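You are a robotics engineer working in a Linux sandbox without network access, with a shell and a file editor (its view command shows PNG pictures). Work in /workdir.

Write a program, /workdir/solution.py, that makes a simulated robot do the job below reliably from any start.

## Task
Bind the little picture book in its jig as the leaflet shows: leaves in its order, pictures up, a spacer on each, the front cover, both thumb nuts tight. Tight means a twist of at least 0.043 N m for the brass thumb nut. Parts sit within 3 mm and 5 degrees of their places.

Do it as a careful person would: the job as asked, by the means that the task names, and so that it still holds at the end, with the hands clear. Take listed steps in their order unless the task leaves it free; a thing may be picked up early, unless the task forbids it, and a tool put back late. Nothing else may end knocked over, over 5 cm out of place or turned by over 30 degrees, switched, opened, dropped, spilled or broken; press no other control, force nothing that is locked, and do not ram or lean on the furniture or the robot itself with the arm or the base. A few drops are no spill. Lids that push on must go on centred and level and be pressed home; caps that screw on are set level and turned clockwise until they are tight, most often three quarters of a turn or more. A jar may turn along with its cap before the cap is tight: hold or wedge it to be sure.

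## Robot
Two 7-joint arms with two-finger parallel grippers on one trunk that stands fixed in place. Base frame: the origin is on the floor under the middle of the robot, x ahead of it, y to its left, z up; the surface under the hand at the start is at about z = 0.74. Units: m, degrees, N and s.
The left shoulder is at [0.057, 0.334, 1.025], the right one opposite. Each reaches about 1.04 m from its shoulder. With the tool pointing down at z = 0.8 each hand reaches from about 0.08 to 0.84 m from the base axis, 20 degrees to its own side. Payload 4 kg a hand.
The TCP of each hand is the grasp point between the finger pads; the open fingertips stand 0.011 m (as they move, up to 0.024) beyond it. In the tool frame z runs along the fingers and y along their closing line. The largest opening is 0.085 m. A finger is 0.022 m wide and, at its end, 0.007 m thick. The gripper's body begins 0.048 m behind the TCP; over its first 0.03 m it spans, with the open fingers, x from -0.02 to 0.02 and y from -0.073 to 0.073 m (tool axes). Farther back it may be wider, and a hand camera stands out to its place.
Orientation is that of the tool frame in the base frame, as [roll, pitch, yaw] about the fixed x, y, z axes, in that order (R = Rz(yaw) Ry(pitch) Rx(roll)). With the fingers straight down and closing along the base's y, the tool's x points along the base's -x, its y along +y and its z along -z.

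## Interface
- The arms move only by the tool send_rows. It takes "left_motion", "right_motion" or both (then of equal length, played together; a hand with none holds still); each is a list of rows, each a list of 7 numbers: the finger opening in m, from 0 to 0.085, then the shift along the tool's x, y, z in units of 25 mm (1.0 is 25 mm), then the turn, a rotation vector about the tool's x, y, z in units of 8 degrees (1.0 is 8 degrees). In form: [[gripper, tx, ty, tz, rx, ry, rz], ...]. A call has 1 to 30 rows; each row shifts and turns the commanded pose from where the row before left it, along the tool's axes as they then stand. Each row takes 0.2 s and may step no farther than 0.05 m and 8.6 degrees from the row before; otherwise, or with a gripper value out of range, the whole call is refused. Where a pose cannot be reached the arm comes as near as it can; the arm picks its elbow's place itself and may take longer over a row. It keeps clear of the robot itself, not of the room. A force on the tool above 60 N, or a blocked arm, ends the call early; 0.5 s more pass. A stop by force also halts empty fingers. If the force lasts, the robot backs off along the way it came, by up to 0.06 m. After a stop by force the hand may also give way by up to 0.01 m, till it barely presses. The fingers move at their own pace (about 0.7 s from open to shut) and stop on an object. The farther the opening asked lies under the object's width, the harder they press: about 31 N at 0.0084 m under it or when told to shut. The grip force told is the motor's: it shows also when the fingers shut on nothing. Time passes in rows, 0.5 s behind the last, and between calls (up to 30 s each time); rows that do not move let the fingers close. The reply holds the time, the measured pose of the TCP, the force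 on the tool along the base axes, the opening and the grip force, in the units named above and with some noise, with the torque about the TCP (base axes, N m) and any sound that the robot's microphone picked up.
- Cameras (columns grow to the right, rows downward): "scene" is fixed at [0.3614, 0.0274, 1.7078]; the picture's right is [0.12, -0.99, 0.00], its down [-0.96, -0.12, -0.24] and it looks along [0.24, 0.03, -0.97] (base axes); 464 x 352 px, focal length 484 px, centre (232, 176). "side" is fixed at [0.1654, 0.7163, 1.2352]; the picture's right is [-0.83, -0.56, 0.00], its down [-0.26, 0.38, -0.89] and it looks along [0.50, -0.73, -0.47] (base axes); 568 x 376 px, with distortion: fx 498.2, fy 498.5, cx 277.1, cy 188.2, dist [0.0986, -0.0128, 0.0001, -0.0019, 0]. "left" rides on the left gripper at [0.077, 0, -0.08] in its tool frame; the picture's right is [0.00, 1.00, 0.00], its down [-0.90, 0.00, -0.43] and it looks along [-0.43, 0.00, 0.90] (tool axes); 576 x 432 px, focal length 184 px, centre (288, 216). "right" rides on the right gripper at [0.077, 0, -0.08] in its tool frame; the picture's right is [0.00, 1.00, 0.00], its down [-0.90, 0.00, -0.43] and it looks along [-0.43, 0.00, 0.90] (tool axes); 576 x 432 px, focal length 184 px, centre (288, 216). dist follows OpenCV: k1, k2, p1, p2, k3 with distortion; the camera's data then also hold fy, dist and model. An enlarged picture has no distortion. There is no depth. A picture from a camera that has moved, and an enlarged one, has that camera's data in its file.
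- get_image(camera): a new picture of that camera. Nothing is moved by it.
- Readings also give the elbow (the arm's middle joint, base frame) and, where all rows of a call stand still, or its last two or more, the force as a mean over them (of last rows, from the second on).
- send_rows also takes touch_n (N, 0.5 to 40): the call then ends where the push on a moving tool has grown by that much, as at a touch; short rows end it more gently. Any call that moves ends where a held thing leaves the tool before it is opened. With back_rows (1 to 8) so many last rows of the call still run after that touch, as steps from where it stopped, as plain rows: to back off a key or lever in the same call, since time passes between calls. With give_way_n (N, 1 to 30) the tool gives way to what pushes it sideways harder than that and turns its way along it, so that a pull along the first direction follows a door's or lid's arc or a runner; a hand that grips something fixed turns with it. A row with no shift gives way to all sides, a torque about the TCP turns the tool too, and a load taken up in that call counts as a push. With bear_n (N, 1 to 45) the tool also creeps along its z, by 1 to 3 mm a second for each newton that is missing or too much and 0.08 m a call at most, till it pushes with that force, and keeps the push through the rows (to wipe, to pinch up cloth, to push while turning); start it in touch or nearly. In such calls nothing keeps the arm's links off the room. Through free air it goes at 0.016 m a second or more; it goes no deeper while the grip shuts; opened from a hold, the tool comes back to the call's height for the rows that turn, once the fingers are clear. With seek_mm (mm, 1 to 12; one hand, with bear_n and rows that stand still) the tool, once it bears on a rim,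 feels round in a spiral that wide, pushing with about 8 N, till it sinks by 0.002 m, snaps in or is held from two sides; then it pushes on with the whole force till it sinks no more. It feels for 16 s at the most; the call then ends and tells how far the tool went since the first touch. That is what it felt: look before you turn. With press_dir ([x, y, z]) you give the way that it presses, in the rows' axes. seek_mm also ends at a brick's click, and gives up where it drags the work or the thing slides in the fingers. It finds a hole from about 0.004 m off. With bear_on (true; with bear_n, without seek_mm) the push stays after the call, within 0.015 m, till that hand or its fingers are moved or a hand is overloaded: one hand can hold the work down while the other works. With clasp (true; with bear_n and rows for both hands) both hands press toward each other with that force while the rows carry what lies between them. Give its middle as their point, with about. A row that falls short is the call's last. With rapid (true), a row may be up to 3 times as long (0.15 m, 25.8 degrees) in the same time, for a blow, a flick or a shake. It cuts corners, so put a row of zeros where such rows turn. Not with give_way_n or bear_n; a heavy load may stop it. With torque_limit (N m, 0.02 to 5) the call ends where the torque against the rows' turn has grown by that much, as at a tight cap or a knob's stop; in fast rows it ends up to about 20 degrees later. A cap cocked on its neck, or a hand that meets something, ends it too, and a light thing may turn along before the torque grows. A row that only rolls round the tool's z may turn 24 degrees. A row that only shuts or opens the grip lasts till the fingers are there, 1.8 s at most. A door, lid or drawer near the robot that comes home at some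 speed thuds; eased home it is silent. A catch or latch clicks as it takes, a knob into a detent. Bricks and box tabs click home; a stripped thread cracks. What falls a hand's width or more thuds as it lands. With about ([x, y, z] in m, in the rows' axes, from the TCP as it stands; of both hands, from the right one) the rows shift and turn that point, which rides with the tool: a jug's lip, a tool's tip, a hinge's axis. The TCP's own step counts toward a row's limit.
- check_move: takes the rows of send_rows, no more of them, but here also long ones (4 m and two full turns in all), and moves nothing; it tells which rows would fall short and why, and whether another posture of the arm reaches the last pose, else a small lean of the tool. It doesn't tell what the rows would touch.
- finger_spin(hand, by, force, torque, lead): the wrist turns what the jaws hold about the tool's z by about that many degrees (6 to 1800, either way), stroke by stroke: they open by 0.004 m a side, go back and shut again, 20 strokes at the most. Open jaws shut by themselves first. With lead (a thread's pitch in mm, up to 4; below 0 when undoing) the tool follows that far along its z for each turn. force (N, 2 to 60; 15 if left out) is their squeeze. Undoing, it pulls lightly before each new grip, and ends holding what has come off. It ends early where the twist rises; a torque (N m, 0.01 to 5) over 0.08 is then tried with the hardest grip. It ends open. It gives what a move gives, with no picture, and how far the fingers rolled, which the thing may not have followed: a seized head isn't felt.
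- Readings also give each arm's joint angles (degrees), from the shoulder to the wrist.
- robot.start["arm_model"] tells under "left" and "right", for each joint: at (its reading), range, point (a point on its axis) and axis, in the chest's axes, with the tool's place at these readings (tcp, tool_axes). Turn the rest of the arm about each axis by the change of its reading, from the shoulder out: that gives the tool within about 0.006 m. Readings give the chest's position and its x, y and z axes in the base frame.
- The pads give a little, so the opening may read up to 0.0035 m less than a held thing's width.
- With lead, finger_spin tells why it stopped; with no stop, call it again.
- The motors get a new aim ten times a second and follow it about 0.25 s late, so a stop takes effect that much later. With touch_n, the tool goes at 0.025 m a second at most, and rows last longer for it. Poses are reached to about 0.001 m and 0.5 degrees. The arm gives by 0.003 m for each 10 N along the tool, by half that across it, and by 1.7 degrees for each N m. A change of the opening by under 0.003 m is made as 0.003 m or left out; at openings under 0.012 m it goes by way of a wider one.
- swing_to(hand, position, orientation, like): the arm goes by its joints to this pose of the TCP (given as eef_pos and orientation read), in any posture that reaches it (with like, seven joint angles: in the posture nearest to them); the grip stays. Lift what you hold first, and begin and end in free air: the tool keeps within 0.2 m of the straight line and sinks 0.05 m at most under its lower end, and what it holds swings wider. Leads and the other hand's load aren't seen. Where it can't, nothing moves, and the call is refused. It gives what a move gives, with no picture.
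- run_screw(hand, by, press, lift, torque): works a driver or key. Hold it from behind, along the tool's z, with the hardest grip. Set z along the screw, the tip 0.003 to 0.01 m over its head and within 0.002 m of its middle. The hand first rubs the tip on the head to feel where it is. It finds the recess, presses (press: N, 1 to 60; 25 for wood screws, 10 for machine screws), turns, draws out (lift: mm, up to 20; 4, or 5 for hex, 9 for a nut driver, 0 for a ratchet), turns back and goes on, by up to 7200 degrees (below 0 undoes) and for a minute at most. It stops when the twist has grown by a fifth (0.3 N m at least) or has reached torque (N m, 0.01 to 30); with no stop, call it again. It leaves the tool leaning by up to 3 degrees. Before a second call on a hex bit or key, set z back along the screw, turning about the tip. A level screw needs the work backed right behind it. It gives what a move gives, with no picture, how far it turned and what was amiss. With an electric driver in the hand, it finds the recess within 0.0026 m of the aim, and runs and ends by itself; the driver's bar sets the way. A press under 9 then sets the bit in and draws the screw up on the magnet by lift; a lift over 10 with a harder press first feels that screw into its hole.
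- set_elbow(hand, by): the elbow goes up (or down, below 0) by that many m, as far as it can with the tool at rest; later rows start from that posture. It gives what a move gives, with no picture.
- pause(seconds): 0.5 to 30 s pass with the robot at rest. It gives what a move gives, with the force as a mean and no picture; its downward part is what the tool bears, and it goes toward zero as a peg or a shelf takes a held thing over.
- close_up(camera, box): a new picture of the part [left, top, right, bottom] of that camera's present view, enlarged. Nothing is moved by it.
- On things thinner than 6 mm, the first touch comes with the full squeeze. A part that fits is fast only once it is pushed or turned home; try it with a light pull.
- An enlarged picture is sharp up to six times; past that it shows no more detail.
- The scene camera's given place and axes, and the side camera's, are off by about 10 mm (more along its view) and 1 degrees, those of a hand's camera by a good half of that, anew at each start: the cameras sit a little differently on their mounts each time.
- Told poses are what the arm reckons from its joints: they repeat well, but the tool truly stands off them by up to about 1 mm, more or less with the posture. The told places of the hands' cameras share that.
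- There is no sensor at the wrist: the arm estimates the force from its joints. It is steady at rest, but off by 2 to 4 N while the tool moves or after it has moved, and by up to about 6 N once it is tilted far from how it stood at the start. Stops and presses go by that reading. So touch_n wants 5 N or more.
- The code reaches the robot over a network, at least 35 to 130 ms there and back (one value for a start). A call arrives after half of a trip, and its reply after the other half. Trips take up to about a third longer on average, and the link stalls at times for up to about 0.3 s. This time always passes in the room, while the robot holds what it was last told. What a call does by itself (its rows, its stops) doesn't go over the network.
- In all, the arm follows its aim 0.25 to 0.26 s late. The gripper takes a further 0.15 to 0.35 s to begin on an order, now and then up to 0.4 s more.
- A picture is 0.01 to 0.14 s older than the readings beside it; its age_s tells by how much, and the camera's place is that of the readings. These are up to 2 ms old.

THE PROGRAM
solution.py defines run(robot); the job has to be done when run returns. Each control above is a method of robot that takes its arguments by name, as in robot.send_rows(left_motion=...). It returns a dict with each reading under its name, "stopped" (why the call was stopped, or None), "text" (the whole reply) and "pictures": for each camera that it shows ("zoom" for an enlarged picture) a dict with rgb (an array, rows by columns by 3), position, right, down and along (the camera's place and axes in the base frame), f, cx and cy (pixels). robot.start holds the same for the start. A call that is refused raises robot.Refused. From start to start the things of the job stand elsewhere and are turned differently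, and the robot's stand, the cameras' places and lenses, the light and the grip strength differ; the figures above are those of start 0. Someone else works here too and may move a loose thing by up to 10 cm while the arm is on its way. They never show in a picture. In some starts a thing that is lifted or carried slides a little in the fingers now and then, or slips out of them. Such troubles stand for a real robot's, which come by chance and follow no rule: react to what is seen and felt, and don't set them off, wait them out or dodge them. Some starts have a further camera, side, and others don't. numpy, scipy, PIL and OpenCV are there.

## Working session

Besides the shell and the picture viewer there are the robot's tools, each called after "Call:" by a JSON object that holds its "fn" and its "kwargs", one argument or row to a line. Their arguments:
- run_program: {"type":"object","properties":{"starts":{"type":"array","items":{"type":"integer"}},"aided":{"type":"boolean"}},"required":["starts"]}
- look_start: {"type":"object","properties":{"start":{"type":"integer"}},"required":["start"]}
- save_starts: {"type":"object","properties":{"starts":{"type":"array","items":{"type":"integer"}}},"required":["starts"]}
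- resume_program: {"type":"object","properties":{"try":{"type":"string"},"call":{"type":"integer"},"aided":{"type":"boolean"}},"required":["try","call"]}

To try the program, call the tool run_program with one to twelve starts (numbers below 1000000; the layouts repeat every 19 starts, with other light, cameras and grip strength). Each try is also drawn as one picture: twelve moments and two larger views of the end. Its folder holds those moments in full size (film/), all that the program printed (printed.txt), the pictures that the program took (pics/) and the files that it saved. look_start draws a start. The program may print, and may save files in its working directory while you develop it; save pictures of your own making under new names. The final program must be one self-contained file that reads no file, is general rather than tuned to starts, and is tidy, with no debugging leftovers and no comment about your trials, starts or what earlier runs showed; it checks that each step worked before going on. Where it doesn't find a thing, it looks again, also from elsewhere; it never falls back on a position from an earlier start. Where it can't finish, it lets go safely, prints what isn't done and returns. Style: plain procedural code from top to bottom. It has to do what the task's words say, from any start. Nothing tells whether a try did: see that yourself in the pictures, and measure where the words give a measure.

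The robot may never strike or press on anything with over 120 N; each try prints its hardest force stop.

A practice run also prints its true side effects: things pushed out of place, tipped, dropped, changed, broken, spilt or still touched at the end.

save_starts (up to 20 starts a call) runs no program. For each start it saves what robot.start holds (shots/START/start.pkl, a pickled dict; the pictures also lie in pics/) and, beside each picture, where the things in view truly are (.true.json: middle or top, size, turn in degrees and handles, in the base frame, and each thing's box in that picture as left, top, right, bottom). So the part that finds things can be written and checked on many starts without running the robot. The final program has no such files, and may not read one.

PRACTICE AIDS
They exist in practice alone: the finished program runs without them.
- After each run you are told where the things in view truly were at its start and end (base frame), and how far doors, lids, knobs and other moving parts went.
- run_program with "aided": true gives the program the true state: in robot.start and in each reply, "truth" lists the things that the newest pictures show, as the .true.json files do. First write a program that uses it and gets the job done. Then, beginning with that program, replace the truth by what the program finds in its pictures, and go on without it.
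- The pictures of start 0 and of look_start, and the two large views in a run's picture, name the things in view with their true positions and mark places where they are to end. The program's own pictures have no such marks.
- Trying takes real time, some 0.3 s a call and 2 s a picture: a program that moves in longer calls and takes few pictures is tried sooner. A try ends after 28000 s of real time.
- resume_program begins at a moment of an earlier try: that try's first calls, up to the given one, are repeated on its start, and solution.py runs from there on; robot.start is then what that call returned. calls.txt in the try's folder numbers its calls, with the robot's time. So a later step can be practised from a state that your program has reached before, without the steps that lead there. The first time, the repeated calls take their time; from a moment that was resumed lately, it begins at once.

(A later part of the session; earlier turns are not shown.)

```bash
cd /workdir && cat src/p3.py
```

```text
def survey():
    """Find the jig and the parts, read the leaflet and calibrate both cameras; gives the order of the leaves."""
    S.jig = search("jig")[0]
    S.leaflet = leaflet_behind(S.jig)
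    order = read_leaflet()
    for hand in HANDS:
        visit(hand, pose(downward(MID_HEADING[hand]), (0.55, middle("jig", S.jig)[1] + 0.12 * SIDE[hand], TABLE + 0.24)))
        leaves = [(kind, T) for kind in LEAVES for T in spot(hand, kind)] or [("blue", search("blue")[0])]
        calibrate(hand, *min(leaves, key=lambda leaf: norm(middle(*leaf) - S.shoulder[hand])))
    S.jig = level(search("jig")[0])
    S.known = {kind: spot("right", kind) for kind in LEAVES + ("cover",)}
    S.known["spacer"] = spot("right", "spacer", 4)
    S.known["nut"] = spot("right", "nut", 2)
    return order


# ---------------------------------------------------------------- holding things

def take(hand, kind, T, grip, width):
    """Lower the open fingers around a part, shut them on it and lift it."""
    aim = steer(hand, T @ shift(z=0.014) @ grip, 0.008)
    if creep(hand, pose(p=-0.014 * T[:3, 2]) @ aim) > 0.0015:
        move(hand, shift(z=0.001) @ tool(hand))
    overlap = bounds(kind)[1, 2] * MM - apply(inv(T), fingertips(tool(hand), width))[:, 2].min()
    if overlap < (0.006 if kind == "nut" else 0.001):
        raise Setback(f"the fingers cannot get down beside the {NAMES[kind]}")
    set_jaw(hand, width - 0.004)
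    if abs(opening(hand) - width) > 0.002:
        raise Setback(f"the fingers missed the {NAMES[kind]}")
    held = inv(tool(hand)) @ T
    held[1, 3] = inv(grip)[1, 3]
    S.held = SimpleNamespace(hand=hand, kind=kind, pose=held, width=width)
    move(hand, shift(z=0.02) @ S.aim[hand], 0.008)


def gripping():
    return S.held is not None and abs(opening(S.held.hand) - S.held.width) < 0.002


def in_hand():
    """Where the held part is now."""
    hand, kind = S.held.hand, S.held.kind
    if not gripping():
        raise Setback(f"the {NAMES[kind]} has left the fingers")
    view = look(hand, corners(kind, tool(hand) @ S.held.pose, 12))
    view.blockers += posts()
    guess = view.tool @ S.held.pose
    if kind == "nut":
        result = fit(kind, guess, (3, 3, 0.2, 0.1, 0.1, 0.1), [view], (4, 2.5, 1.5, 0.8, 0.6))
    else:
        result = fit(kind, guess, (4, 1, 3, 3, 6, 2), [view], (4, 2.5, 1.5, 0.8, 0.6))
        if result.quality < 0.75:
            wider = fit(kind, guess, (10, 2, 6, 10, 20, 3), [view], (12, 9, 6, 4, 2.5, 1.5, 0.8, 0.6))
            result = max(result, wider, key=lambda result: result.quality)
    if result.quality < 0.5:
        raise Setback(f"the {NAMES[kind]} cannot be made out in the fingers")
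    S.held.pose = inv(view.tool) @ result.pose
    return result.pose


def release(hand):
    set_jaw(hand, opening(hand) + 0.01)
    S.held = None
    move(hand, raised(hand, S.aim[hand], CLEAR + 0.005), 0.01)


def put_back():
    """Lay the held part down where it came from, as level as the arm can."""
    hand, kind = S.held.hand, S.held.kind
    turns = {"nut": range(0, 360, 30), "spacer": (0, 180)}.get(kind, [0])
    options = []
    for turn, tip in product(turns, range(-40, 41, 5)):
        goal = S.home @ pose(rot("z", turn)) @ inv(S.held.pose) @ pose(rot("y", tip))
        goal = pose(p=middle(kind, S.home) - middle(kind, goal @ S.held.pose)) @ goal
        goal = shift(z=S.home[2, 3] - corners(kind, goal @ S.held.pose)[:, 2].min()) @ goal
        options.append((strain(hand, [goal]) + 3 * abs(tip), goal))
    goal = min(options, key=lambda option: option[0])[1]
    travel(hand, shift(z=0.015) @ goal)
    creep(hand, shift(z=-0.0005) @ goal)
    release(hand)


def let_go():
    """After a setback: put down what is still held, open the fingers and lift them clear."""
    for hand in HANDS:
        try:
            if gripping() and S.held.hand == hand:
                put_back()
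        except Setback as trouble:
            print(f"Setback: {trouble}")
        if S.held and S.held.hand == hand:
            S.last_seen, S.held = middle(S.held.kind, tool(hand) @ S.held.pose), None
        if fingertips(tool(hand), opening(hand))[:, 2].min() < CLEAR:
            set_jaw(hand, max(S.jaw[hand], opening(hand) + 0.006 * (S.reading[hand + "_gripper_force"] > 3)))
            follow(hand, path(hand, S.aim[hand], drawn_in(hand, raised(hand, S.aim[hand], CLEAR + 0.005)), 0.01))


def next_part(kind):
    """The place where the next part of a kind was seen at the start, if it was."""
    S.home = S.known[kind].pop(0) if S.known[kind] else None
    S.last_seen = None if S.home is None else middle(kind, S.home)
    return S.home


def find_part(kind, taken=()):
    """Find a part that is not where it was thought to be, passing over those that still wait or are in place."""
    others = [middle(kind, T) for T in (*S.known[kind], *taken)]

    def wanted(T):
        return all(norm((middle(kind, T) - other)[:2]) > 0.012 for other in others)

    try:
        found = search(kind, S.last_seen, wanted, len(others) + 1)
    except Setback:
        if not S.known[kind]:
            raise
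        return next_part(kind)
    if S.last_seen is not None:
        found.sort(key=lambda T: norm(middle(kind, T) - S.last_seen))
    T = examine(kind, found[0])
    S.last_seen = middle(kind, T)
    return T


# ---------------------------------------------------------------- leaves, spacers and the cover

def holds(kind):
    """Places to hold a flat part, as x, y and turn in its frame; only the first serves for threading it."""
    if kind == "spacer":
        return [(0, 0, 0), (0, 0, 90), (0, 14, 90), (0, -14, 90)]
    return [(-24, 0, 0), (-47, 0, 0), (-70, 0, 0), (-92, 0, 0)]


def flat_grip(kind, hold, heading, lean):
    """The tool's pose in the frame of a flat part that it holds by two opposite edges."""
    x, y, turn = hold
    angle = np.radians(abs(lean)) + 1e-6
    depth = 2.5 + 0.4 * PAD * np.sin(angle)
    height = depth + bounds(kind)[1, 2] / 2
    behind = -height * np.tan(angle)
    ahead = min(height / np.tan(angle), 2 * PAD / np.cos(angle) + behind)
    way = 1 if lean >= 0 else -1
    corner = np.array([-way * (ahead + behind) / 2, 0, -depth])
    tcp = corner - downward(0, lean) @ (-way * PAD, 0, fingertip(2 * (SPACER_HALF if turn else HALF) * MM))
    return pose(rot("z", heading + turn), (x * MM, y * MM, 0)) @ pose(downward(0, lean), tcp * MM)


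def plan_flat(kind, T, hold):
    """The hand and grip that reach both the part and the posts, as upright as can be.

    Where the jig is far off, the part is threaded with a slight tilt, which its holes allow.
    Where it cannot go straight to the posts, it is to go back to its rest first.
    """
    turns = (0, 180) if kind == "spacer" else [0]
    stages = [[S.jig @ pose(rot("x", way * tilt)) for way in (-1, 1)] for tilt in (0, 3, 5, 7)]
    stages = (stages if hold == holds(kind)[0] else []) + ([] if S.home is None else [[S.home]])
    for ends in stages:
        options = []
        for turn, heading, lean in product(turns, (0, 180), range(-12, 31, 2)):
            grip = flat_grip(kind, hold, heading, lean)
            start = T @ pose(rot("z", turn))
            for hand, end in product(HANDS, ends):
                stops = [shift(z=z) @ P @ grip for P in (end, start) for z in (0.045, 0)]
                options.append((strain(hand, stops) + abs(lean) * (1 if lean > 0 else 2), hand, start, grip))
        cost, hand, start, grip = min(options, key=lambda option: option[0])
        if np.isfinite(cost):
            return hand, start, grip, ends[0] is not S.home
    raise Setback(f"the {NAMES[kind]} is out of reach")


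def on_rest(T):
    return slant(T) < 2.5 and abs(T[2, 3] - REST) < 0.003


def pick_flat(kind, T, hold):
    """Pick up a flat part; tells whether it can go straight to the posts in this grip."""
    hand, T, grip, direct = plan_flat(kind, T, hold)
    width = 2 * (SPACER_HALF if hold[2] else HALF) * MM
    use(hand)
    S.jaw[hand] = width + 0.007
    travel(hand, shift(z=0.045) @ T @ grip)
    view = look(hand, corners(kind, T, 14))
    view.blockers += posts()
    result = fit(kind, T, (10, 10, 5, 1, 1, 8), [view])
    if result.quality < 0.6:
        raise Setback(f"the {NAMES[kind]} is not where it was")
    if S.home is None or on_rest(result.pose):
        S.home = result.pose
    take(hand, kind, result.pose, grip, width)
    in_hand()
    return direct


def thread_flat(layer):
    """Lower the held part over the posts and let it drop onto the stack; gives where it then lies."""
    hand, kind = S.held.hand, S.held.kind

    def over(height, x=0.0, y=0.0):
        for tilt in sorted(range(-9, 10), key=abs):
            part = S.jig @ pose(rot("x", tilt), np.array([x, y, POST_TOP + abs(tilt) / 3]) * MM)
            goal = part @ inv(S.held.pose)
            if stretch(hand, goal) < REACH and -goal[2, 2] > np.cos(np.radians(40)):
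                return shift(z=height * MM) @ goal
        raise Setback(f"the {NAMES[kind]} has turned too far in the fingers")

    def threaded():
        holes = apply(inv(S.jig) @ in_hand(), grid([0], (-HOLE_Y, HOLE_Y), [0]) * MM) / MM
        return holes[:, 2].max() < POST_TOP - 2 and norm(holes[:, :2] - [[0, -HOLE_Y], [0, HOLE_Y]], axis=1).max() < 2.5

    for x, y in ((0, 0), (0, 0), (0.7, 0), (-0.7, 0), (0, 0.7), (0, -0.7)):
        for back in (0, 30, -30):
            travel(hand, over(9, back))
            if measure_jig(hand, (in_hand(), *(bounds(kind) + [[-1.5], [1.5]]))):
                break
        else:
            raise Setback("the jig is not where it was")
        aim = steer(hand, over(2.5, x, y), 0.0065)
        drop = apply(inv(S.jig), fingertips(tool(hand), opening(hand)))[:, 2].min() - (layer + 1) * MM
        creep(hand, shift(z=-min(drop, (POST_TOP + 2 - layer) * MM)) @ aim)
        if threaded():
            break
    else:
        raise Setback(f"the {NAMES[kind]} does not go on the posts")
    release(hand)
    S.last_seen = middle(kind, S.jig)
    S.height = max(S.height, layer + bounds(kind)[1, 2])
    return in_stack(hand, kind, layer) if measure_jig(hand) else None


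def in_stack(hand, kind, layer):
    """The pose of a part if it is seen to lie flat in its place in the stack, else None."""
    place = S.jig @ shift(z=layer * MM)
    view = look(hand, corners(kind, place, 12))
    view.blockers += posts()
    result = fit(kind, place, (2, 2, 8, 5, 5, 3), [view])
    return result.pose if result.quality > 0.65 and seated(kind, result.pose, layer) else None


def seated(kind, T, layer):
    if kind == "spacer" and T[:3, 0] @ S.jig[:3, 0] < 0:
        T = T @ pose(rot("z", 180))
    off = (corners(kind, inv(S.jig) @ T) - corners(kind, shift(z=layer * MM))) / MM
    return abs(off[:, 2]).max() < 2 and norm(off.mean(0)[:2]) < 2.8 and norm(off[:, :2], axis=1).max() < 5


def add_flat(kind, layer):
    """Bring one flat part into the stack, whatever befalls it on the way."""
    T, tries = next_part(kind), 0
    for _ in range(12):
        try:
            if T is None:
                find_jig()
                T = in_stack(visit(*vantage(middle(kind, S.jig))), kind, layer)
                T = find_part(kind) if T is None else T
            if seated(kind, T, layer):
                return
            hold = holds(kind)[0 if T is S.home else tries % 4]
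            tries += T is not S.home
            direct = pick_flat(kind, T, hold)
            tries = 0
            if direct:
                T = thread_flat(layer)
            else:
                put_back()
                T = S.home
        except Setback as trouble:
            print(f"Setback: {trouble}")
            let_go()
            T = None
    raise Setback(f"the {NAMES[kind]} could not be put in its place")


# ---------------------------------------------------------------- thumb nuts

def post_tip(y):
    return pose(p=apply(S.jig, (0, y * MM, POST_TOP * MM)))


def nut_grip(heading, lean):
    """The tool's pose in the frame of an upright nut, with the fingertips just above its lower rim."""
    corner = np.array([0.15 * lean - PAD, 0, 2.5])
    tcp = corner - downward(0, lean) @ (-PAD, 0, fingertip(2 * NUT_R * MM))
    return pose(rot("z", heading)) @ pose(downward(0, lean), tcp * MM)


def plan_nut(y, T=None):
    """The hand, heading and lean for turning a nut on this post, and the headings for picking it up at T."""
    for leans in ([0], range(6, 28, 3)):
        options = []
        for lean, hand in product(leans, HANDS):
            sweep = (-STROKE / 2, 0, STROKE / 2) if lean else (-65, 0, 65)
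            cost, heading = min((strain(hand, [shift(z=z) @ post_tip(y) @ nut_grip(heading + turn, lean)
                                               for turn in sweep for z in (0.014, -0.008)]), heading)
                                for heading in range(-90, 91, 10))
            picks = [(0, heading)] if T is None else sorted(
                (strain(hand, [shift(z=z) @ T @ nut_grip(pick, lean) for z in (0.035, 0)]), pick)
                for pick in range(-135, 136, 45))
            reachable = [pick for effort, pick in picks if np.isfinite(effort)]
            options.append((cost + picks[0][0] / 4 + lean, hand, heading, lean, reachable))
        if np.isfinite(min(options)[0]):
            return min(options)[1:]
    raise Setback("a thumb nut or its post is out of reach")


def stroke(hand, nut, degrees):
    """Turn the hand clockwise about the nut's axis."""
    steps = np.linspace(0, degrees, int(np.ceil(abs(degrees) / 6)) + 1)[1:]
    start = inv(nut) @ S.aim[hand]
    stopped = follow(hand, [nut @ pose(rot("z", -step)) @ start for step in steps])
    if stopped and "left the tool" not in stopped:
        raise Setback(f"the {hand} hand was stopped: {stopped}")


def spin(hand, degrees):
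    """Let the wrist turn the nut, then wind back; gives how far it got if the nut held it back."""
    before = S.reading[hand + "_joint angles"][6]
    S.reading = reply = S.robot.finger_spin(hand=hand, by=degrees, force=20, torque=TIGHT, lead=PITCH)
    S.aim[hand] = tool(hand)
    set_jaw(hand, 0.024)
    back = SIDE[hand] * (before - S.reading[hand + "_joint angles"][6])
    follow(hand, [S.aim[hand] @ pose(rot("z", step)) for step in np.linspace(0, back, int(abs(back) / 8) + 2)[1:]])
    return reply["fingers rolled"] if "twist" in (reply["stopped"] or "") else None


def start_nut(y, T, tries):
    """Pick up a nut, set it level on a post and give it its first turn."""
    hand, heading, lean, picks = plan_nut(y, T)
    grip = nut_grip(picks[tries % len(picks)], lean)
    use(hand)
    S.jaw[hand] = 0.026
    travel(hand, shift(z=0.035) @ T @ grip)
    result = fit("nut", T, (10, 10, 0.3, 0.1, 0.1, 0.1), [look(hand, corners("nut", T, 14))], (8, 6, 4, 2.5, 1.5, 0.8))
    if result.quality < 0.6:
        raise Setback("the thumb nut is not where it was")
    if S.home is None or T[2, 3] < TABLE + 0.002:
        S.home = result.pose
    take(hand, "nut", result.pose, grip, 2 * NUT_R * MM)
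    in_hand()
    as_picked = S.held.pose
    first = heading + STROKE / 2
    turn = pose(rot("z", first - heading_of(hand, S.aim[hand]) + yaw_of(S.aim[hand] @ as_picked)))
    for aside in ((0, 0), (0, 0), (0.8, 0), (-0.8, 0), (0, 0.8), (0, -0.8)):
        travel(hand, pose(p=rot("z", first) @ (-0.012, 0, 0.014)) @ post_tip(y) @ turn @ inv(S.held.pose))
        nut = in_hand()
        if norm((S.held.pose - as_picked)[:3, 3]) > 0.001:
            raise Setback("the thumb nut has slid in the fingers")
        body = (nut, *bounds("nut"))
        if not measure_jig(hand, body):
            raise Setback("the jig is not where it was")
        view = look(hand, corners("nut", post_tip(y), 10))
        view.blockers += [body, (post_tip(-y), (-9, -9, -9), (9, 9, 9))]
        seen = fit("posts", S.jig, (0.7, 0.7, 0.1, 0.1, 0.1, 0.1), [view], (1.5, 0.8, 0.6))
        offset = (seen.pose - S.jig)[:2, 3] / 2 * (seen.quality > 0.7) + np.array(aside) * MM
        tip = shift(*offset) @ post_tip(y)
        aim = steer(hand, shift(z=0.002) @ tip @ turn @ inv(S.held.pose), 0.008)
        creep(hand, shift(z=-0.008) @ aim, 0.001)
        nut = pose(p=(tool(hand) @ S.held.pose)[:3, 3])
        if not gripping():
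            raise Setback("the thumb nut has left the fingers")
        if -0.0035 < nut[2, 3] - tip[2, 3] < -0.0007:
            break
    else:
        raise Setback("the thumb nut does not go on the post")
    S.aim[hand] = shift(z=-0.0005) @ S.aim[hand]
    stroke(hand, nut, STROKE)
    set_jaw(hand, 0.024)
    S.held = None
    return hand, heading, lean, nut


def nut_on_post(hand, nut, heading):
    """Measure a nut on its post from both ends of a stroke, with the hand open; None if it is not there."""
    views = []
    for turn in (-STROKE / 2, STROKE / 2):
        stroke(hand, nut, heading_of(hand, S.aim[hand]) - heading - turn)
        views.append(look(hand, corners("nut", nut, 10)))
    result = fit("nut", nut, (2, 2, 3, 0.1, 0.1, 0.1), views, (4, 2.5, 1.5, 0.8, 0.6))
    return pose(p=result.pose[:3, 3]) if result.quality > 0.45 else None


def rejoin_nut(y):
    """Put the open fingers around the nut on this post, if there is one."""
    hand, heading, lean, _ = plan_nut(y)
    nut = shift(z=-0.004) @ post_tip(y)
    use(hand)
    S.jaw[hand] = 0.026
    travel(hand, shift(z=0.022) @ nut @ nut_grip(heading - STROKE / 2, lean))
    nut = nut_on_post(hand, nut, heading)
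    if nut is None:
        return None
    creep(hand, nut @ nut_grip(heading + STROKE / 2, lean))
    return hand, heading, lean, nut


def tighten(hand, heading, lean, nut):
    """Run a started nut down onto the cover, till the wrist twice in a row feels that it is tight."""
    seat = S.jig[2, 3] + (len(LEAVES) * LEAF + COVER) * MM
    for _ in range(20):
        nut = nut_on_post(hand, nut, heading)
        if nut is None:
            raise Setback("the thumb nut is not on its post")
        gap = (nut[2, 3] - seat) / MM
        nut[2, 3] = max(nut[2, 3] - 0.0005, seat)
        for count in range(int(np.clip(3 * (gap - 2), 2, 5)) if lean else 0):
            stroke(hand, nut, -STROKE * (count > 0))
            move(hand, nut @ nut_grip(heading + STROKE / 2, lean))
            set_jaw(hand, 0.01)
            stroke(hand, nut, STROKE)
            set_jaw(hand, 0.024)
            nut[2, 3] = max(nut[2, 3] - PITCH * MM * STROKE / 360, seat)
        if lean and gap > 3:
            continue
        stroke(hand, nut, heading_of(hand, S.aim[hand]) - heading)
        move(hand, nut @ nut_grip(heading, lean))
        if spin(hand, 12 if lean else 720) is None:
            continue
        nut = nut_on_post(hand, nut, heading)
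        if nut is None or nut[2, 3] > seat + 0.0026:
            raise Setback("the thumb nut jams above the cover")
        nut[2, 3] = seat
        stroke(hand, nut, STROKE / 2)
        move(hand, nut @ nut_grip(heading, lean))
        rolled = spin(hand, 12 if lean else 90)
        if rolled is not None and rolled < 45:
            return
    raise Setback("the thumb nut does not get tight")


def add_nut(y, taken):
    """Screw a nut tight on one post, whatever befalls it on the way."""
    T = next_part("nut")
    if T is not None:
        T[2, 3] = TABLE
    for tries in range(8):
        try:
            started = None
            if T is None:
                find_jig()
                started = rejoin_nut(y)
                T = None if started else pose(p=find_part("nut", [post_tip(other) for other in taken])[:3, 3])
            hand, heading, lean, nut = started or start_nut(y, T, tries)
            S.last_seen = nut[:3, 3]
            tighten(hand, heading, lean, nut)
            move(hand, raised(hand, S.aim[hand], CLEAR + 0.01), 0.01)
            return
        except Setback as trouble:
            print(f"Setback: {trouble}")
            let_go()
            T = None
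    raise Setback("a thumb nut could not be screwed on")


# ---------------------------------------------------------------- the job

def prepare():
    for hand in HANDS:
        unfold(hand)
    for _ in range(3):
        try:
            return survey()
        except Setback as trouble:
            print(f"Setback: {trouble}")
    raise Setback("the work place could not be surveyed")


def run(robot):
    set_up(robot)
    left = ["the leaves and spacers", "the front cover", "the thumb nuts"]
    try:
        for count, colour in enumerate(prepare()):
            add_flat(colour, count * LEAF)
            add_flat("spacer", count * LEAF + STUB)
        left.pop(0)
        add_flat("cover", len(LEAVES) * LEAF)
        left.pop(0)
        add_nut(-HOLE_Y, [])
        add_nut(HOLE_Y, [-HOLE_Y])
        print("The book is bound and both thumb nuts are tight.")
    except (Setback, robot.Refused) as trouble:
        print(f"Not finished: {', '.join(left)} ({trouble}).")
        let_go()
    for hand in HANDS:
        try:
            use(hand)
        except Setback as trouble:
            print(f"A hand is not parked: {trouble}")
```

```bash
cd /workdir && cat src/dbg.py && cat src/drop.py && cat off.py && cat ed.py && cat mk.sh && ls runs shots 2>/dev/null
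```

```text
# ======== debugging tail
import pickle, time, os, builtins
np.set_printoptions(precision=2,suppress=True,linewidth=200)
def _show(W): return '(%.1f %.1f %.1f|%.1f %.1f %.1f)'%(*(W[:3,3]*1e3),*Rotation.from_matrix(W[:3,:3]).as_euler('xyz',degrees=True))
_lf=open('log.txt','w',buffering=1)
def log(*a): builtins.print('%6.1f #%d'%(S.reading['time_s'],S.robot._n if isinstance(S.robot._n,int) else 0),*a,file=_lf)
def print(*a): log('PRINT',*a); builtins.print('#%d'%S.robot._n,*[str(x)[:130] for x in a])
_fit=fit; _cnt=[0]; SAVE=True
def _draw(view,kind,r,txt):
    im=np.clip(view.image,0,255).astype(np.uint8)[:,:,::-1].copy()
    m=find_edges(view,r.pose,kind,.6*MM)
    if len(m):
        e=misfit(view,r.pose,m); uv=pixels(view,apply(inv(view.camera)@r.pose,m[:,:3]))
        for (u,v),x,g,sc in zip(uv,e,m[:,6],m[:,7]): cv2.circle(im,(int(u*16),int(v*16)),14,(0,255,0) if g and abs(x)<max(.4*MM,1/sc) else (0,0,255),-1,cv2.LINE_AA,4)
    cv2.putText(im,txt,(4,425),0,.45,(0,255,255),1); return im
def _pack(view): return {**{k:v for k,v in vars(view).items() if k not in('image','raw')},'png':cv2.imencode('.jpg',np.clip(view.raw,0,255).astype(np.uint8),[1,97,cv2.IMWRITE_JPEG_SAMPLING_FACTOR,cv2.IMWRITE_JPEG_SAMPLING_FACTOR_444])[1],'gain':S.lens[view.hand].gain}
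import sys
def fit(kind,guess,slack,views,*a,**k):
    r=_fit(kind,guess,slack,views,*a,**k); _cnt[0]+=1
    log('fit%03d'%_cnt[0],sys._getframe(1).f_code.co_name,kind,'q %.2f n %d'%(r.quality,len(r.edges)),_show(r.pose),'d',_show(inv(guess)@r.pose),*(['jig:',_show(inv(S.jig)@r.pose)] if hasattr(S,'jig') and norm((S.jig-r.pose)[:2,3])<.03 and kind!='jig' else []))
    if SAVE:
        os.makedirs('fits',exist_ok=True); cv2.imwrite('fits/%03d.jpg'%_cnt[0],_draw(views[-1],kind,r,'%s %.2f'%(kind,r.quality)))
        pickle.dump(([_pack(v) for v in views],kind,guess,slack,a,r.pose),open('fits/%03d.pkl'%_cnt[0],'wb'))
    return r
_look=look; _last=[None]; _cp=camera_pose
def camera_pose(p):
    _last[0]=p['rgb']; return _cp(p)
def look(hand,*a,**k):
    v=_look(hand,*a,**k); v.raw=_last[0]; v.hand=hand; v.n=S.robot._n
    if not a and SAVE: os.makedirs('fits',exist_ok=True); pickle.dump(_pack(v),open('fits/wide%03d.pkl'%v.n,'wb')); log('wide%03d'%v.n)
    return v
def _sound():
    for k,v in S.reading.items():
        if ('sound' in k or 'hear' in k or 'micro' in k) and v: log('SOUND',k,v); builtins.print('#%d SOUND'%S.robot._n,v)
_follow=follow; VERB=True
def follow(hand,poses,**o):
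    s=_follow(hand,poses,**o); r=S.reading; _sound()
    if VERB and poses: log('  mv',hand[0],len(poses),_show(tool(hand)),'err',(tool(hand)-poses[-1])[:3,3]*1e3,'F',r[hand+'_ft_force'],'w',r[hand+'_grip_width'],r[hand+'_gripper_force'],o or '',(s or '')[:90])
    return s
def truth(name=''):
    t=S.robot.get_image(camera='scene').get('truth') or []
    return [(x['name'],x['centre'],x['yaw'],x['tilt']) for x in t if name in x['name']]
def save_state(name='state'):
    pickle.dump({k:v for k,v in vars(S).items() if k not in('robot','reading')},open('%s.pkl'%name,'wb')); log('STATE',name)
def load_state(robot,path):
    vars(S).update(pickle.load(open('/workdir/runs/'+path+'.pkl','rb'))); S.robot=robot; S.reading=robot.start
    for h in HANDS: S.aim[h]=tool(h)
def side(p,r=.05,cam='side'):
    pic=S.robot.get_image(camera=cam); log('   TRUTH',[(x['name'][:10],x['centre'],x['yaw'],x['tilt']) for x in pic.get('truth') or [] if norm(np.subtract(x['centre'],p))<.075])
    pic=pic['pictures'][cam]; q=apply(inv(camera_pose(pic)),p); u,v=pic['cx']+pic['f']*q[0]/q[2],pic['cy']+pic['f']*q[1]/q[2]; w=pic['f']*r/q[2]
    z=S.robot.close_up(camera=cam,box=[int(u-w*1.5),int(v-w),int(u+w*1.5),int(v+w)])['pictures']['zoom']
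    _cnt[0]+=1; os.makedirs('fits',exist_ok=True); cv2.imwrite('fits/%03d_side.jpg'%_cnt[0],z['rgb'][:,:,::-1])
def _wrap(name,before=None,after=None):
    f=globals()[name]
    def g(*a,**k):
        if before: before(*a)
        r=f(*a,**k)
        if after: after(r,*a)
        return r
    globals()[name]=g
_step=[0]
def _st(*a): save_state('s%d'%_step[0]); log('STEP',*a); _step[0]+=1
_wrap('add_flat',_st); _wrap('add_nut',_st)
_wrap('let_go',lambda: save_state('e%d'%S.robot._n))
_wrap('plan_flat',None,lambda r,*a: log('PLAN',a[0],a[2],r[0],_show(r[2]),r[3]))
_wrap('plan_nut',None,lambda r,*a: log('PLAN nut',r))
_wrap('nut_on_post',lambda *a: None,lambda r,*a: log('NUT gap',None if r is None else '%.2f'%((r[2,3]-S.jig[2,3])/MM-22)))
_sj=set_jaw
def set_jaw(hand,w):
    if 'fingers rolled' in S.reading: log('SPIN',S.reading['fingers rolled'],S.reading['strokes'],S.reading['stopped']); _sound()
    _sj(hand,w)

# ---- harness: drop carried parts on purpose
import random
DROP_KINDS=None; DROP_P=1.0
_f2=follow; _drop=SimpleNamespace(at=None,rng=None,left=0)
def _arm(kind,*a):
    if _drop.rng is None: _drop.rng=random.Random(int(1e4*S.robot.start['right_eef_pos'][0])+SEED)
    k=kind if isinstance(kind,str) else 'nut'
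    _drop.left=DROPS.get(k,DROPS.get('leaf',0) if k in LEAVES else 0)
    _drop.at=None
def follow(hand,poses,**o):
    if S.held and S.held.hand==hand and _drop.left>0 and not o and gripping() and len(poses)>3 and norm((poses[-1]-poses[0])[:2,3])>.04 and sys._getframe(3).f_code.co_name in('thread_flat','start_nut'):
        k=_drop.rng.randint(1,len(poses)); _drop.left-=1
        _f2(hand,poses[:k]) if False else None
        chain=[S.aim[hand]]+poses; rows=[]
        for i,(a,b) in enumerate(zip(chain,chain[1:])):
            d=inv(a)@b
            rows.append([float(v) for v in (S.jaw[hand]+(.012 if i>=k-3 else 0),*(d[:3,3]/.025),*(Rotation.from_matrix(d[:3,:3]).as_rotvec(degrees=True)/8))])
        S.reading=S.robot.send_rows(**{hand+'_motion':rows[:k+1]}); S.aim[hand]=tool(hand)
        _f2(hand,[S.aim[hand]]*2)
        log('DROPPED',S.held.kind,k,len(poses),_show(tool(hand)@S.held.pose))
        w={'nut':'nut','cover':'front'}.get(S.held.kind,S.held.kind)
        log('TRUTH',[t for t in truth(w) if 'pen' not in t[0] and 'tape' not in t[0] and 'rest' not in t[0]])
        return 'the held thing left the tool (harness)'
    return _f2(hand,poses,**o)
_wrap('add_flat',_arm); _wrap('add_nut',_arm)
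SEED=0; DROPS={'leaf':1,'spacer':1,'cover':1,'nut':1}
# offline helpers: load the program's sources and replay saved views
import pickle, json, glob, sys, os
import numpy as np, cv2
from types import SimpleNamespace
exec(''.join(open('/workdir/src/%s.py'%n).read() for n in ('p1','p2','p3')))
np.set_printoptions(precision=2,suppress=True,linewidth=200)
def show(W): return '(%.1f %.1f %.1f|%.1f %.1f %.1f)'%(*(W[:3,3]*1e3),*Rotation.from_matrix(W[:3,:3]).as_euler('xyz',degrees=True))
def unpack(v):
    v=dict(v); rgb=cv2.imdecode(v.pop('png'),1); view=SimpleNamespace(**v); view.raw=rgb
    view.image=cv2.GaussianBlur((rgb*view.gain).astype(np.float32),(0,0),0.7); return view
def loadfit(run,k):
    views,kind,guess,slack,a,res=pickle.load(open('/workdir/runs/%s/fits/%03d.pkl'%(run,k),'rb'))
    return [unpack(v) for v in views],kind,guess,slack,a,res
def loadwide(run,n): return unpack(pickle.load(open('/workdir/runs/%s/fits/wide%03d.pkl'%(run,n),'rb')))
def loadstate(path): vars(S).update(pickle.load(open('/workdir/runs/'+path+'.pkl','rb')))
def draw(view,kind,T,txt=''):
    im=np.clip(view.image,0,255).astype(np.uint8)[:,:,::-1].copy()
    m=find_edges(view,T,kind,.6*MM)
    if len(m):
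        e=misfit(view,T,m); uv=pixels(view,apply(inv(view.camera)@T,m[:,:3]))
        for (u,v),x,g,sc in zip(uv,e,m[:,6],m[:,7]): cv2.circle(im,(int(u*16),int(v*16)),14,(0,255,0) if g and abs(x)<max(.4*MM,1/sc) else (0,0,255),-1,cv2.LINE_AA,4)
    cv2.putText(im,txt,(4,425),0,.45,(0,255,255),1); return im
def sub(path,a,b,n=1):
    s=open(path).read(); assert s.count(a)>=1,(path,a); open(path,'w').write(s.replace(a,b,n))
def between(path,a,b,new):
    s=open(path).read(); i=s.index(a); j=s.index(b,i); open(path,'w').write(s[:i]+new+s[j:])
p1,p2,p3,dbg='src/p1.py','src/p2.py','src/p3.py','src/dbg.py'
#!/bin/sh
cd /workdir; cat src/p1.py src/p2.py src/p3.py src/dbg.py $1 > solution.py; python3 -m pyflakes solution.py 2>/dev/null; python3 -c "import ast;ast.parse(open('solution.py').read())"
runs:
002_start0
003_start13
004_start13
005_start13
006_start13
007_start0
008_start0
008_start15
009_start0
010_start0
010_start15
011_start0
011_start15
012_start0
013_start0
014_start0
015_start0
016_start0
017_start0
018_start0
019_start0
019_start13
019_start15
019_start3
020_start0
021_start10
021_start15
021_start3
022_start10
022_start15
022_start21

shots:
0
1
10
11
12
13
14
15
16
17
18
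2
3
4
5
6
7
8
9
```

```bash
cd /workdir && grep -n "jig\|posts" runs/022_start21/log.txt | head -30; for r in 019_start0 019_start13 019_start15 019_start3 021_start10 021_start15 021_start3 022_start10 022_start15; do echo $r; grep -n "spot jig\|spot posts" runs/$r/log.txt | head -12; done
```

```text
8:  14.8 #9 fit001 spot jig q 0.93 n 221 (660.9 36.3 745.9|1.8 -0.6 90.6) d (2.8 -9.9 -16.1|1.8 -0.6 0.6)
9:  14.8 #9 fit002 spot posts q 0.35 n 29 (660.8 36.8 746.0|1.8 -0.6 90.6) d (0.5 0.2 0.1|-0.0 0.0 -0.0)
10:  14.8 #10 fit003 spot jig q 0.94 n 223 (661.9 -57.7 745.0|-1.8 0.5 -89.4) d (-2.8 10.9 -17.0|-1.8 0.5 0.6)
11:  14.8 #10 fit004 spot posts q 0.19 n 16 (662.3 -57.7 745.3|-1.8 0.5 -89.4) d (-0.0 0.4 0.2|-0.0 -0.0 0.0)
90:  98.6 #83 fit035 spot jig q 0.89 n 212 (659.9 37.3 761.8|1.5 -0.5 90.7) d (0.8 -1.4 -0.2|1.5 -0.5 0.7)
91:  98.6 #83 fit036 spot posts q 0.22 n 18 (659.8 37.6 761.9|1.5 -0.5 90.7) d (0.3 0.0 0.1|-0.0 0.0 0.0) jig: (1.4 1.6 15.9|-0.3 0.1 0.1)
92:  98.6 #84 fit037 spot jig q 0.90 n 215 (661.0 -56.7 760.9|-1.5 0.5 -89.3) d (-0.8 2.5 -1.1|-1.5 0.5 0.7)
93:  98.6 #84 fit038 spot posts q 0.20 n 17 (661.4 -56.8 761.1|-1.5 0.5 -89.3) d (0.0 0.4 0.3|-0.0 0.0 -0.0)
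155: 125.0 #124 fit079 in_hand blue q 1.00 n 175 (661.3 -56.1 799.7|0.0 -0.0 -89.5) d (0.0 -0.0 0.1|-0.2 -0.1 -0.0) jig: (-0.6 0.3 38.8|0.0 -0.0 -0.2)
156: 125.0 #125 fit080 measure_jig jig q 0.99 n 94 (659.8 -56.7 761.4|-0.0 -0.0 -90.0) d (-0.1 -1.3 0.5|-0.0 -0.0 -0.7)
168: 140.3 #135 fit081 measure_jig jig q 1.00 n 238 (660.3 -56.3 761.7|-0.0 -0.0 -89.7) d (-0.3 0.6 0.3|-0.0 -0.0 0.3)
171: 141.9 #138 fit082 in_stack blue q 0.35 n 105 (660.3 -55.7 765.5|-0.0 2.8 -90.4) d (-0.7 0.0 3.8|-0.0 2.8 -0.7) jig: (-0.7 0.0 3.8|-0.0 2.8 -0.7)
175: 143.5 #142 fit083 spot blue q 0.41 n 138 (660.2 -53.1 766.1|0.1 0.3 -90.3) d (1.6 0.2 14.6|0.1 0.3 -0.3) jig: (-3.2 -0.1 4.4|0.1 0.3 -0.6)
176: 143.5 #142 fit084 spot blue q 0.96 n 323 (660.2 -53.0 764.9|-0.0 16.5 -89.8) d (1.5 0.2 13.4|-0.0 16.5 0.2) jig: (-3.3 -0.1 3.2|-0.0 16.5 -0.1)
179: 145.8 #145 fit085 examine blue q 1.00 n 306 (660.5 -53.0 765.0|0.1 16.5 -89.8) d (-0.0 0.4 0.1|0.1 0.0 0.0) jig: (-3.3 0.2 3.3|0.1 16.5 -0.1)
182: 147.8 #148 fit086 examine blue q 1.00 n 611 (660.6 -53.0 765.0|-0.2 16.5 -89.8) d (0.0 0.0 0.0|-0.2 0.0 0.0) jig: (-3.3 0.3 3.3|-0.2 16.5 -0.1)
185: 150.3 #151 fit087 examine blue q 0.84 n 775 (660.5 -53.1 765.0|-0.4 16.5 -89.8) d (0.1 -0.1 0.0|-0.2 -0.0 -0.0) jig: (-3.2 0.2 3.3|-0.4 16.5 -0.1)
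188: 153.0 #153 fit088 pick_flat blue q 1.00 n 308 (659.6 -53.0 764.6|-0.1 16.2 -89.7) d (0.0 -0.9 -0.5|0.3 -0.3 0.1) jig: (-3.3 -0.7 2.9|-0.1 16.2 -0.0)
194: 158.8 #159 fit089 in_hand blue q 1.00 n 273 (660.1 -51.8 785.1|0.0 16.1 -89.8) d (-0.4 0.1 0.3|0.2 -0.1 0.0) jig: (-4.5 -0.2 23.4|0.0 16.1 -0.1)
198: 161.7 #163 fit090 in_hand blue q 0.93 n 277 (660.5 -56.3 800.2|-0.3 0.2 -89.9) d (0.1 0.0 0.1|-0.1 -0.0 -0.0) jig: (-0.1 0.2 38.4|-0.3 0.2 -0.2)
199: 161.7 #164 fit091 measure_jig jig q 1.00 n 154 (659.7 -55.9 761.5|0.0 -0.1 -89.7) d (-0.4 -0.6 -0.3|0.0 -0.1 -0.0)
203: 166.8 #168 fit092 in_hand blue q 0.17 n 45 (660.9 -53.4 770.5|0.2 4.9 -89.3) d (-0.9 0.1 0.7|-0.0 4.5 0.3) jig: (-2.5 1.2 9.0|0.2 4.9 0.4)
204: 166.8 #168 fit093 in_hand blue q 0.96 n 262 (660.8 -53.2 764.9|-0.2 15.9 -89.4) d (-1.1 0.0 -4.9|-0.4 15.4 0.1) jig: (-2.7 1.1 3.4|-0.2 15.9 0.3)
208: 169.9 #172 fit094 in_hand blue q 1.00 n 298 (658.9 -57.2 799.7|-0.2 -0.2 -90.0) d (0.0 0.0 -0.2|0.0 0.1 0.0) jig: (1.3 -0.8 38.2|-0.2 -0.2 -0.3)
209: 169.9 #173 fit095 measure_jig jig q 1.00 n 73 (659.8 -56.2 761.3|0.0 -0.0 -89.7) d (0.3 0.1 -0.1|0.0 -0.0 0.0)
213: 174.3 #177 fit096 in_hand blue q 0.00 n 0 (660.1 -56.5 769.2|-0.3 0.0 -90.0) d (-0.0 -0.0 0.0|-0.0 0.0 0.0) jig: (0.4 0.4 7.9|-0.3 0.0 -0.3)
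214: 174.3 #177 fit097 in_hand blue q 0.98 n 249 (660.2 -55.6 765.1|-0.1 15.5 -89.9) d (-0.9 0.0 -4.1|0.2 15.5 0.1) jig: (-0.6 0.4 3.8|-0.1 15.5 -0.2)
217: 177.1 #180 fit098 measure_jig jig q 0.97 n 230 (659.8 -56.3 761.4|-0.0 -0.2 -89.7) d (0.2 0.0 0.1|-0.0 -0.2 -0.0)
218: 177.1 #181 fit099 in_stack blue q 0.27 n 79 (660.2 -55.6 762.9|-2.2 3.6 -92.7) d (-0.7 0.5 1.5|-2.2 3.6 -3.0) jig: (-0.7 0.5 1.5|-2.2 3.6 -3.0)
221: 180.6 #184 fit100 measure_jig jig q 1.00 n 238 (660.3 -56.8 761.6|-0.0 -0.0 -89.7) d (0.4 0.5 0.2|-0.0 -0.0 -0.0)
019_start0
7:  13.8 #8 fit001 spot jig q 0.97 n 231 (660.9 87.1 759.3|1.1 -0.6 90.1) d (1.1 -3.9 -2.7|1.1 -0.6 0.1)
8:  13.8 #8 fit002 spot posts q 0.50 n 46 (660.5 87.8 759.5|1.1 -0.6 90.1) d (0.7 0.4 0.2|-0.0 0.0 0.0)
9:  13.8 #9 fit003 spot jig q 0.96 n 229 (661.0 -6.9 758.2|-1.1 0.6 -90.0) d (-1.1 4.0 -3.8|-1.1 0.6 0.0)
10:  13.8 #9 fit004 spot posts q 0.18 n 15 (661.2 -6.8 758.4|-1.1 0.6 -89.9) d (-0.1 0.3 0.2|-0.0 -0.0 0.0)
89:  90.2 #79 fit039 spot jig q 0.96 n 229 (661.1 87.5 762.0|0.9 -0.8 90.5) d (-0.0 -1.1 -0.0|0.9 -0.8 0.5)
90:  90.2 #79 fit040 spot posts q 0.48 n 44 (660.9 88.1 762.1|0.9 -0.8 90.6) d (0.6 0.2 0.2|-0.0 0.0 0.1) jig: (1.0 0.1 2.8|-0.2 -0.2 0.6)
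91:  90.2 #80 fit041 spot jig q 0.94 n 224 (661.7 -6.5 760.8|-0.8 0.7 -89.6) d (0.0 1.7 -1.2|-0.8 0.7 0.4)
92:  90.2 #80 fit042 spot posts q 0.18 n 15 (662.0 -6.4 761.0|-0.8 0.7 -89.6) d (-0.1 0.3 0.2|-0.0 -0.0 0.0)
019_start13
5:  19.5 #7 fit001 spot jig q 0.99 n 236 (609.3 83.3 760.9|0.8 -1.1 90.4) d (0.3 -1.8 -1.1|0.8 -1.1 0.4)
6:  19.5 #7 fit002 spot posts q 0.54 n 45 (608.8 83.8 761.0|0.8 -1.1 90.4) d (0.5 0.5 0.1|-0.0 0.0 -0.0)
7:  19.5 #8 fit003 spot jig q 0.99 n 236 (610.0 -10.6 759.1|-0.8 1.1 -89.6) d (-0.4 2.5 -2.9|-0.8 1.1 0.4)
8:  19.5 #8 fit004 spot posts q 0.00 n 0 (610.0 -10.6 759.1|-0.8 1.1 -89.6) d (-0.0 0.0 0.0|0.0 0.0 0.0)
87: 103.3 #78 fit039 spot jig q 0.97 n 232 (610.2 86.5 760.5|0.4 -0.2 90.3) d (0.5 -1.2 -1.5|0.4 -0.2 0.3)
88: 103.3 #78 fit040 spot posts q 0.58 n 49 (609.8 87.0 760.7|0.4 -0.2 90.3) d (0.5 0.4 0.1|-0.0 0.0 -0.0) jig: (3.7 -0.5 -0.3|-0.3 0.9 -0.1)
89: 103.3 #79 fit041 spot jig q 0.98 n 234 (610.7 -7.6 760.2|-0.4 0.2 -89.8) d (-0.4 1.7 -1.8|-0.4 0.2 0.2)
90: 103.3 #79 fit042 spot posts q 0.00 n 0 (610.7 -7.6 760.2|-0.4 0.2 -89.8) d (0.0 -0.0 0.0|-0.0 0.0 0.0)
019_start15
7:  14.0 #8 fit001 spot jig q 0.88 n 210 (758.0 -11.6 768.7|2.0 -0.0 90.7) d (-0.1 2.5 6.7|2.0 -0.0 0.7)
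8:  14.0 #8 fit002 spot posts q 0.64 n 59 (757.2 -11.2 768.0|2.0 -0.0 90.7) d (0.3 0.7 -0.8|-0.0 0.0 -0.1)
9:  14.0 #9 fit003 spot jig q 0.88 n 210 (759.2 -105.6 768.6|-2.0 0.1 -89.3) d (0.1 -1.3 6.6|-2.0 0.1 0.7)
10:  14.0 #9 fit004 spot posts q 0.00 n 0 (759.2 -105.6 768.6|-2.0 0.1 -89.3) d (0.0 0.0 0.0|-0.0 0.0 -0.0)
83:  90.2 #75 fit034 spot jig q 0.92 n 218 (761.9 -13.3 761.0|2.2 -0.3 90.3) d (-0.3 -4.4 -1.0|2.2 -0.3 0.3)
84:  90.2 #75 fit035 spot posts q 0.62 n 57 (761.1 -13.0 760.3|2.2 -0.3 90.3) d (0.3 0.7 -0.7|-0.0 0.0 -0.0) jig: (-1.5 -3.5 -8.3|0.2 -0.2 -0.5)
85:  90.2 #76 fit036 spot jig q 0.91 n 216 (762.4 -107.3 760.8|-2.2 0.2 -89.7) d (0.3 4.9 -1.2|-2.2 0.2 0.3)
86:  90.2 #76 fit037 spot posts q 0.00 n 0 (762.4 -107.3 760.8|-2.2 0.2 -89.7) d (0.0 0.0 0.0|-0.0 0.0 0.0)
019_start3
7:  15.0 #8 fit001 spot jig q 0.88 n 210 (655.3 -15.0 775.3|1.7 -0.0 90.4) d (1.0 4.7 13.3|1.7 -0.0 0.4)
8:  15.0 #8 fit002 spot posts q 0.51 n 42 (654.8 -14.6 775.0|1.7 -0.0 90.3) d (0.4 0.5 -0.3|-0.0 0.0 -0.0)
9:  15.0 #9 fit003 spot jig q 0.87 n 208 (655.9 -109.0 775.3|-1.7 0.0 -89.6) d (-1.0 -4.1 13.3|-1.7 0.0 0.4)
10:  15.0 #9 fit004 spot posts q 0.21 n 17 (655.6 -109.1 775.1|-1.7 0.0 -89.7) d (0.1 -0.3 -0.2|0.0 0.0 -0.0)
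83:  93.0 #75 fit034 spot jig q 0.89 n 212 (661.5 -12.1 761.1|1.7 -0.0 90.3) d (-0.6 -3.0 -0.9|1.7 -0.0 0.3)
84:  93.0 #75 fit035 spot posts q 0.55 n 46 (661.0 -11.8 760.9|1.7 -0.0 90.2) d (0.3 0.5 -0.3|-0.0 0.0 -0.0) jig: (3.1 -6.1 -14.2|0.0 -0.0 -0.1)
85:  93.0 #76 fit036 spot jig q 0.90 n 215 (661.9 -106.1 761.1|-1.7 0.0 -89.8) d (0.6 3.4 -0.9|-1.7 0.0 0.2)
86:  93.0 #76 fit037 spot posts q 0.22 n 18 (661.6 -106.2 760.9|-1.7 0.0 -89.8) d (0.1 -0.3 -0.2|0.0 0.0 -0.0)
021_start10
8:  14.7 #9 fit001 spot jig q 0.90 n 215 (717.0 -17.4 763.2|2.2 0.1 90.3) d (0.1 -3.0 1.2|2.2 0.1 0.3)
9:  14.7 #9 fit002 spot posts q 0.45 n 41 (716.3 -17.1 762.7|2.2 0.1 90.3) d (0.3 0.6 -0.5|-0.0 0.0 -0.0)
10:  14.7 #10 fit003 spot jig q 0.90 n 215 (717.4 -111.4 763.3|-2.1 -0.1 -89.7) d (-0.1 3.4 1.3|-2.1 -0.1 0.3)
11:  14.7 #10 fit004 spot posts q 0.00 n 0 (717.4 -111.4 763.3|-2.1 -0.1 -89.7) d (-0.0 0.0 0.0|-0.0 0.0 -0.0)
90:  97.0 #82 fit035 spot jig q 0.68 n 161 (711.0 -12.6 761.9|0.3 0.1 90.1) d (0.4 -4.5 -0.1|0.3 0.1 0.1)
91:  97.0 #82 fit036 spot posts q 0.96 n 88 (710.0 -12.5 761.1|0.3 0.1 90.1) d (0.1 1.0 -0.8|-0.0 0.0 -0.0) jig: (4.9 6.9 -2.3|-1.9 0.0 -0.1)
92:  97.0 #83 fit037 spot jig q 0.68 n 161 (711.2 -106.6 762.1|-0.2 -0.1 -89.9) d (-0.4 4.7 0.1|-0.2 -0.1 0.1)
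93:  97.0 #83 fit038 spot posts q 0.00 n 0 (711.2 -106.6 762.1|-0.2 -0.1 -89.9) d (0.0 0.0 0.0|0.0 0.0 -0.0)
206: 181.1 #167 fit091 spot jig q 0.77 n 183 (708.9 -13.5 760.2|-0.0 0.1 90.1) d (-2.0 2.1 -1.8|-0.0 0.1 0.1)
207: 181.1 #167 fit092 spot posts q 0.20 n 15 (708.6 -13.9 760.2|-0.0 0.1 90.1) d (-0.4 0.4 0.1|-0.0 -0.0 -0.1) jig: (-1.1 0.3 -1.9|-0.0 0.1 -0.0)
208: 181.1 #168 fit093 spot jig q 0.77 n 183 (709.1 -107.5 760.5|0.1 -0.1 -89.9) d (2.0 -1.9 -1.5|0.1 -0.1 0.1)
209: 181.1 #168 fit094 spot posts q 0.00 n 0 (709.1 -107.5 760.5|0.1 -0.1 -89.9) d (-0.0 0.0 0.0|-0.0 0.0 -0.0)
021_start15
8:  14.7 #9 fit001 spot jig q 0.89 n 211 (757.9 -11.2 768.7|2.0 -0.0 90.7) d (0.3 2.6 6.7|2.0 -0.0 0.7)
9:  14.7 #9 fit002 spot posts q 0.64 n 59 (757.1 -10.9 767.9|2.0 -0.0 90.7) d (0.3 0.7 -0.7|-0.0 0.0 -0.0)
10:  14.7 #10 fit003 spot jig q 0.89 n 211 (759.2 -105.2 768.6|-2.0 0.0 -89.3) d (-0.3 -1.3 6.6|-2.0 0.0 0.7)
11:  14.7 #10 fit004 spot posts q 0.00 n 0 (759.2 -105.2 768.6|-2.0 0.0 -89.3) d (0.0 0.0 0.0|0.0 0.0 -0.0)
87:  92.4 #79 fit034 spot jig q 0.68 n 162 (762.1 -12.8 761.7|0.2 0.1 90.2) d (0.2 -4.6 -0.3|0.2 0.1 0.2)
88:  92.4 #79 fit035 spot posts q 0.37 n 34 (761.6 -12.7 761.2|0.2 0.1 90.2) d (0.1 0.5 -0.5|-0.0 0.0 -0.0) jig: (-1.5 -4.0 -7.3|-1.8 0.1 -0.6)
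89:  92.4 #80 fit036 spot jig q 0.68 n 161 (762.4 -106.9 761.9|-0.3 -0.2 -89.8) d (-0.1 4.9 -0.1|-0.3 -0.2 0.2)
90:  92.4 #80 fit037 spot posts q 0.00 n 0 (762.4 -106.9 761.9|-0.3 -0.2 -89.8) d (0.0 0.0 0.0|-0.0 0.0 -0.0)
021_start3
8:  14.8 #9 fit001 spot jig q 0.91 n 216 (655.0 -14.9 775.5|1.6 0.1 90.2) d (-0.4 5.0 13.5|1.6 0.1 0.2)
9:  14.8 #9 fit002 spot posts q 0.59 n 49 (654.6 -14.5 775.3|1.6 0.1 90.2) d (0.4 0.5 -0.2|-0.0 0.0 -0.0)
10:  14.8 #10 fit003 spot jig q 0.90 n 214 (655.4 -108.9 775.7|-1.6 -0.1 -89.8) d (0.4 -4.6 13.7|-1.6 -0.1 0.2)
11:  14.8 #10 fit004 spot posts q 0.21 n 17 (655.2 -109.0 775.6|-1.6 -0.1 -89.8) d (0.1 -0.3 -0.2|0.0 0.0 -0.0)
87:  93.8 #79 fit034 spot jig q 0.89 n 213 (662.1 -12.8 760.8|1.8 0.3 89.6) d (0.2 -2.1 -1.2|1.8 0.3 -0.4)
88:  93.8 #79 fit035 spot posts q 0.46 n 38 (661.7 -12.5 760.5|1.8 0.3 89.6) d (0.2 0.5 -0.3|-0.0 0.0 -0.0) jig: (2.4 -7.1 -14.8|0.2 0.1 -0.6)
89:  93.8 #80 fit036 spot jig q 0.90 n 215 (661.5 -106.8 761.2|-1.8 -0.2 -90.3) d (-0.2 1.5 -0.8|-1.8 -0.2 -0.3)
90:  93.8 #80 fit037 spot posts q 0.21 n 17 (661.2 -106.9 761.0|-1.8 -0.2 -90.3) d (0.1 -0.3 -0.2|0.0 0.0 -0.0)
022_start10
8:  16.2 #9 fit001 spot jig q 0.68 n 161 (717.0 -17.4 763.8|0.2 0.3 90.1) d (0.1 -3.0 1.8|0.2 0.3 0.1)
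9:  16.2 #9 fit002 spot posts q 0.38 n 35 (716.5 -17.2 763.4|0.2 0.3 90.1) d (0.2 0.5 -0.4|-0.0 0.0 -0.0)
10:  16.2 #10 fit003 spot jig q 0.68 n 161 (717.2 -111.5 764.2|-0.2 -0.3 -89.8) d (-0.0 3.2 2.2|-0.2 -0.3 0.2)
11:  16.2 #10 fit004 spot posts q 0.00 n 0 (717.2 -111.5 764.2|-0.2 -0.3 -89.8) d (0.0 0.0 0.0|0.0 0.0 0.0)
90: 101.4 #83 fit035 spot jig q 0.68 n 161 (711.1 -12.4 761.2|0.3 0.0 90.1) d (0.6 -4.6 -0.8|0.3 0.0 0.1)
91: 101.4 #83 fit036 spot posts q 0.97 n 89 (710.1 -12.4 760.4|0.3 0.0 90.1) d (0.0 1.0 -0.8|-0.0 0.0 -0.0) jig: (5.0 6.9 -3.4|0.1 -0.2 -0.1)
92: 101.4 #84 fit037 spot jig q 0.68 n 161 (711.2 -106.5 761.3|-0.3 -0.0 -89.9) d (-0.5 4.7 -0.7|-0.3 -0.0 0.1)
93: 101.4 #84 fit038 spot posts q 0.00 n 0 (711.2 -106.5 761.3|-0.3 -0.0 -89.9) d (-0.0 -0.0 0.0|-0.0 0.0 0.0)
022_start15
8:  14.7 #9 fit001 spot jig q 0.89 n 211 (757.9 -11.2 768.7|2.0 -0.0 90.7) d (0.3 2.6 6.7|2.0 -0.0 0.7)
9:  14.7 #9 fit002 spot posts q 0.64 n 59 (757.1 -10.9 767.9|2.0 -0.0 90.7) d (0.3 0.7 -0.7|-0.0 0.0 -0.0)
10:  14.7 #10 fit003 spot jig q 0.89 n 211 (759.2 -105.2 768.6|-2.0 0.0 -89.3) d (-0.3 -1.3 6.6|-2.0 0.0 0.7)
11:  14.7 #10 fit004 spot posts q 0.00 n 0 (759.2 -105.2 768.6|-2.0 0.0 -89.3) d (0.0 0.0 0.0|-0.0 0.0 0.0)
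87:  98.6 #80 fit034 spot jig q 0.89 n 213 (761.8 -12.9 761.7|2.2 -0.2 90.5) d (0.1 -4.3 -0.3|2.2 -0.2 0.5)
88:  98.6 #80 fit035 spot posts q 0.62 n 57 (761.1 -12.7 760.9|2.2 -0.2 90.5) d (0.3 0.7 -0.7|-0.0 0.0 -0.0) jig: (-1.5 -3.5 -7.6|0.1 -0.2 -0.3)
89:  98.6 #81 fit036 spot jig q 0.89 n 213 (762.7 -107.0 761.3|-2.2 0.2 -89.5) d (-0.0 5.2 -0.7|-2.2 0.2 0.5)
90:  98.6 #81 fit037 spot posts q 0.00 n 0 (762.7 -107.0 761.3|-2.2 0.2 -89.5) d (-0.0 0.0 0.0|-0.0 0.0 -0.0)
```

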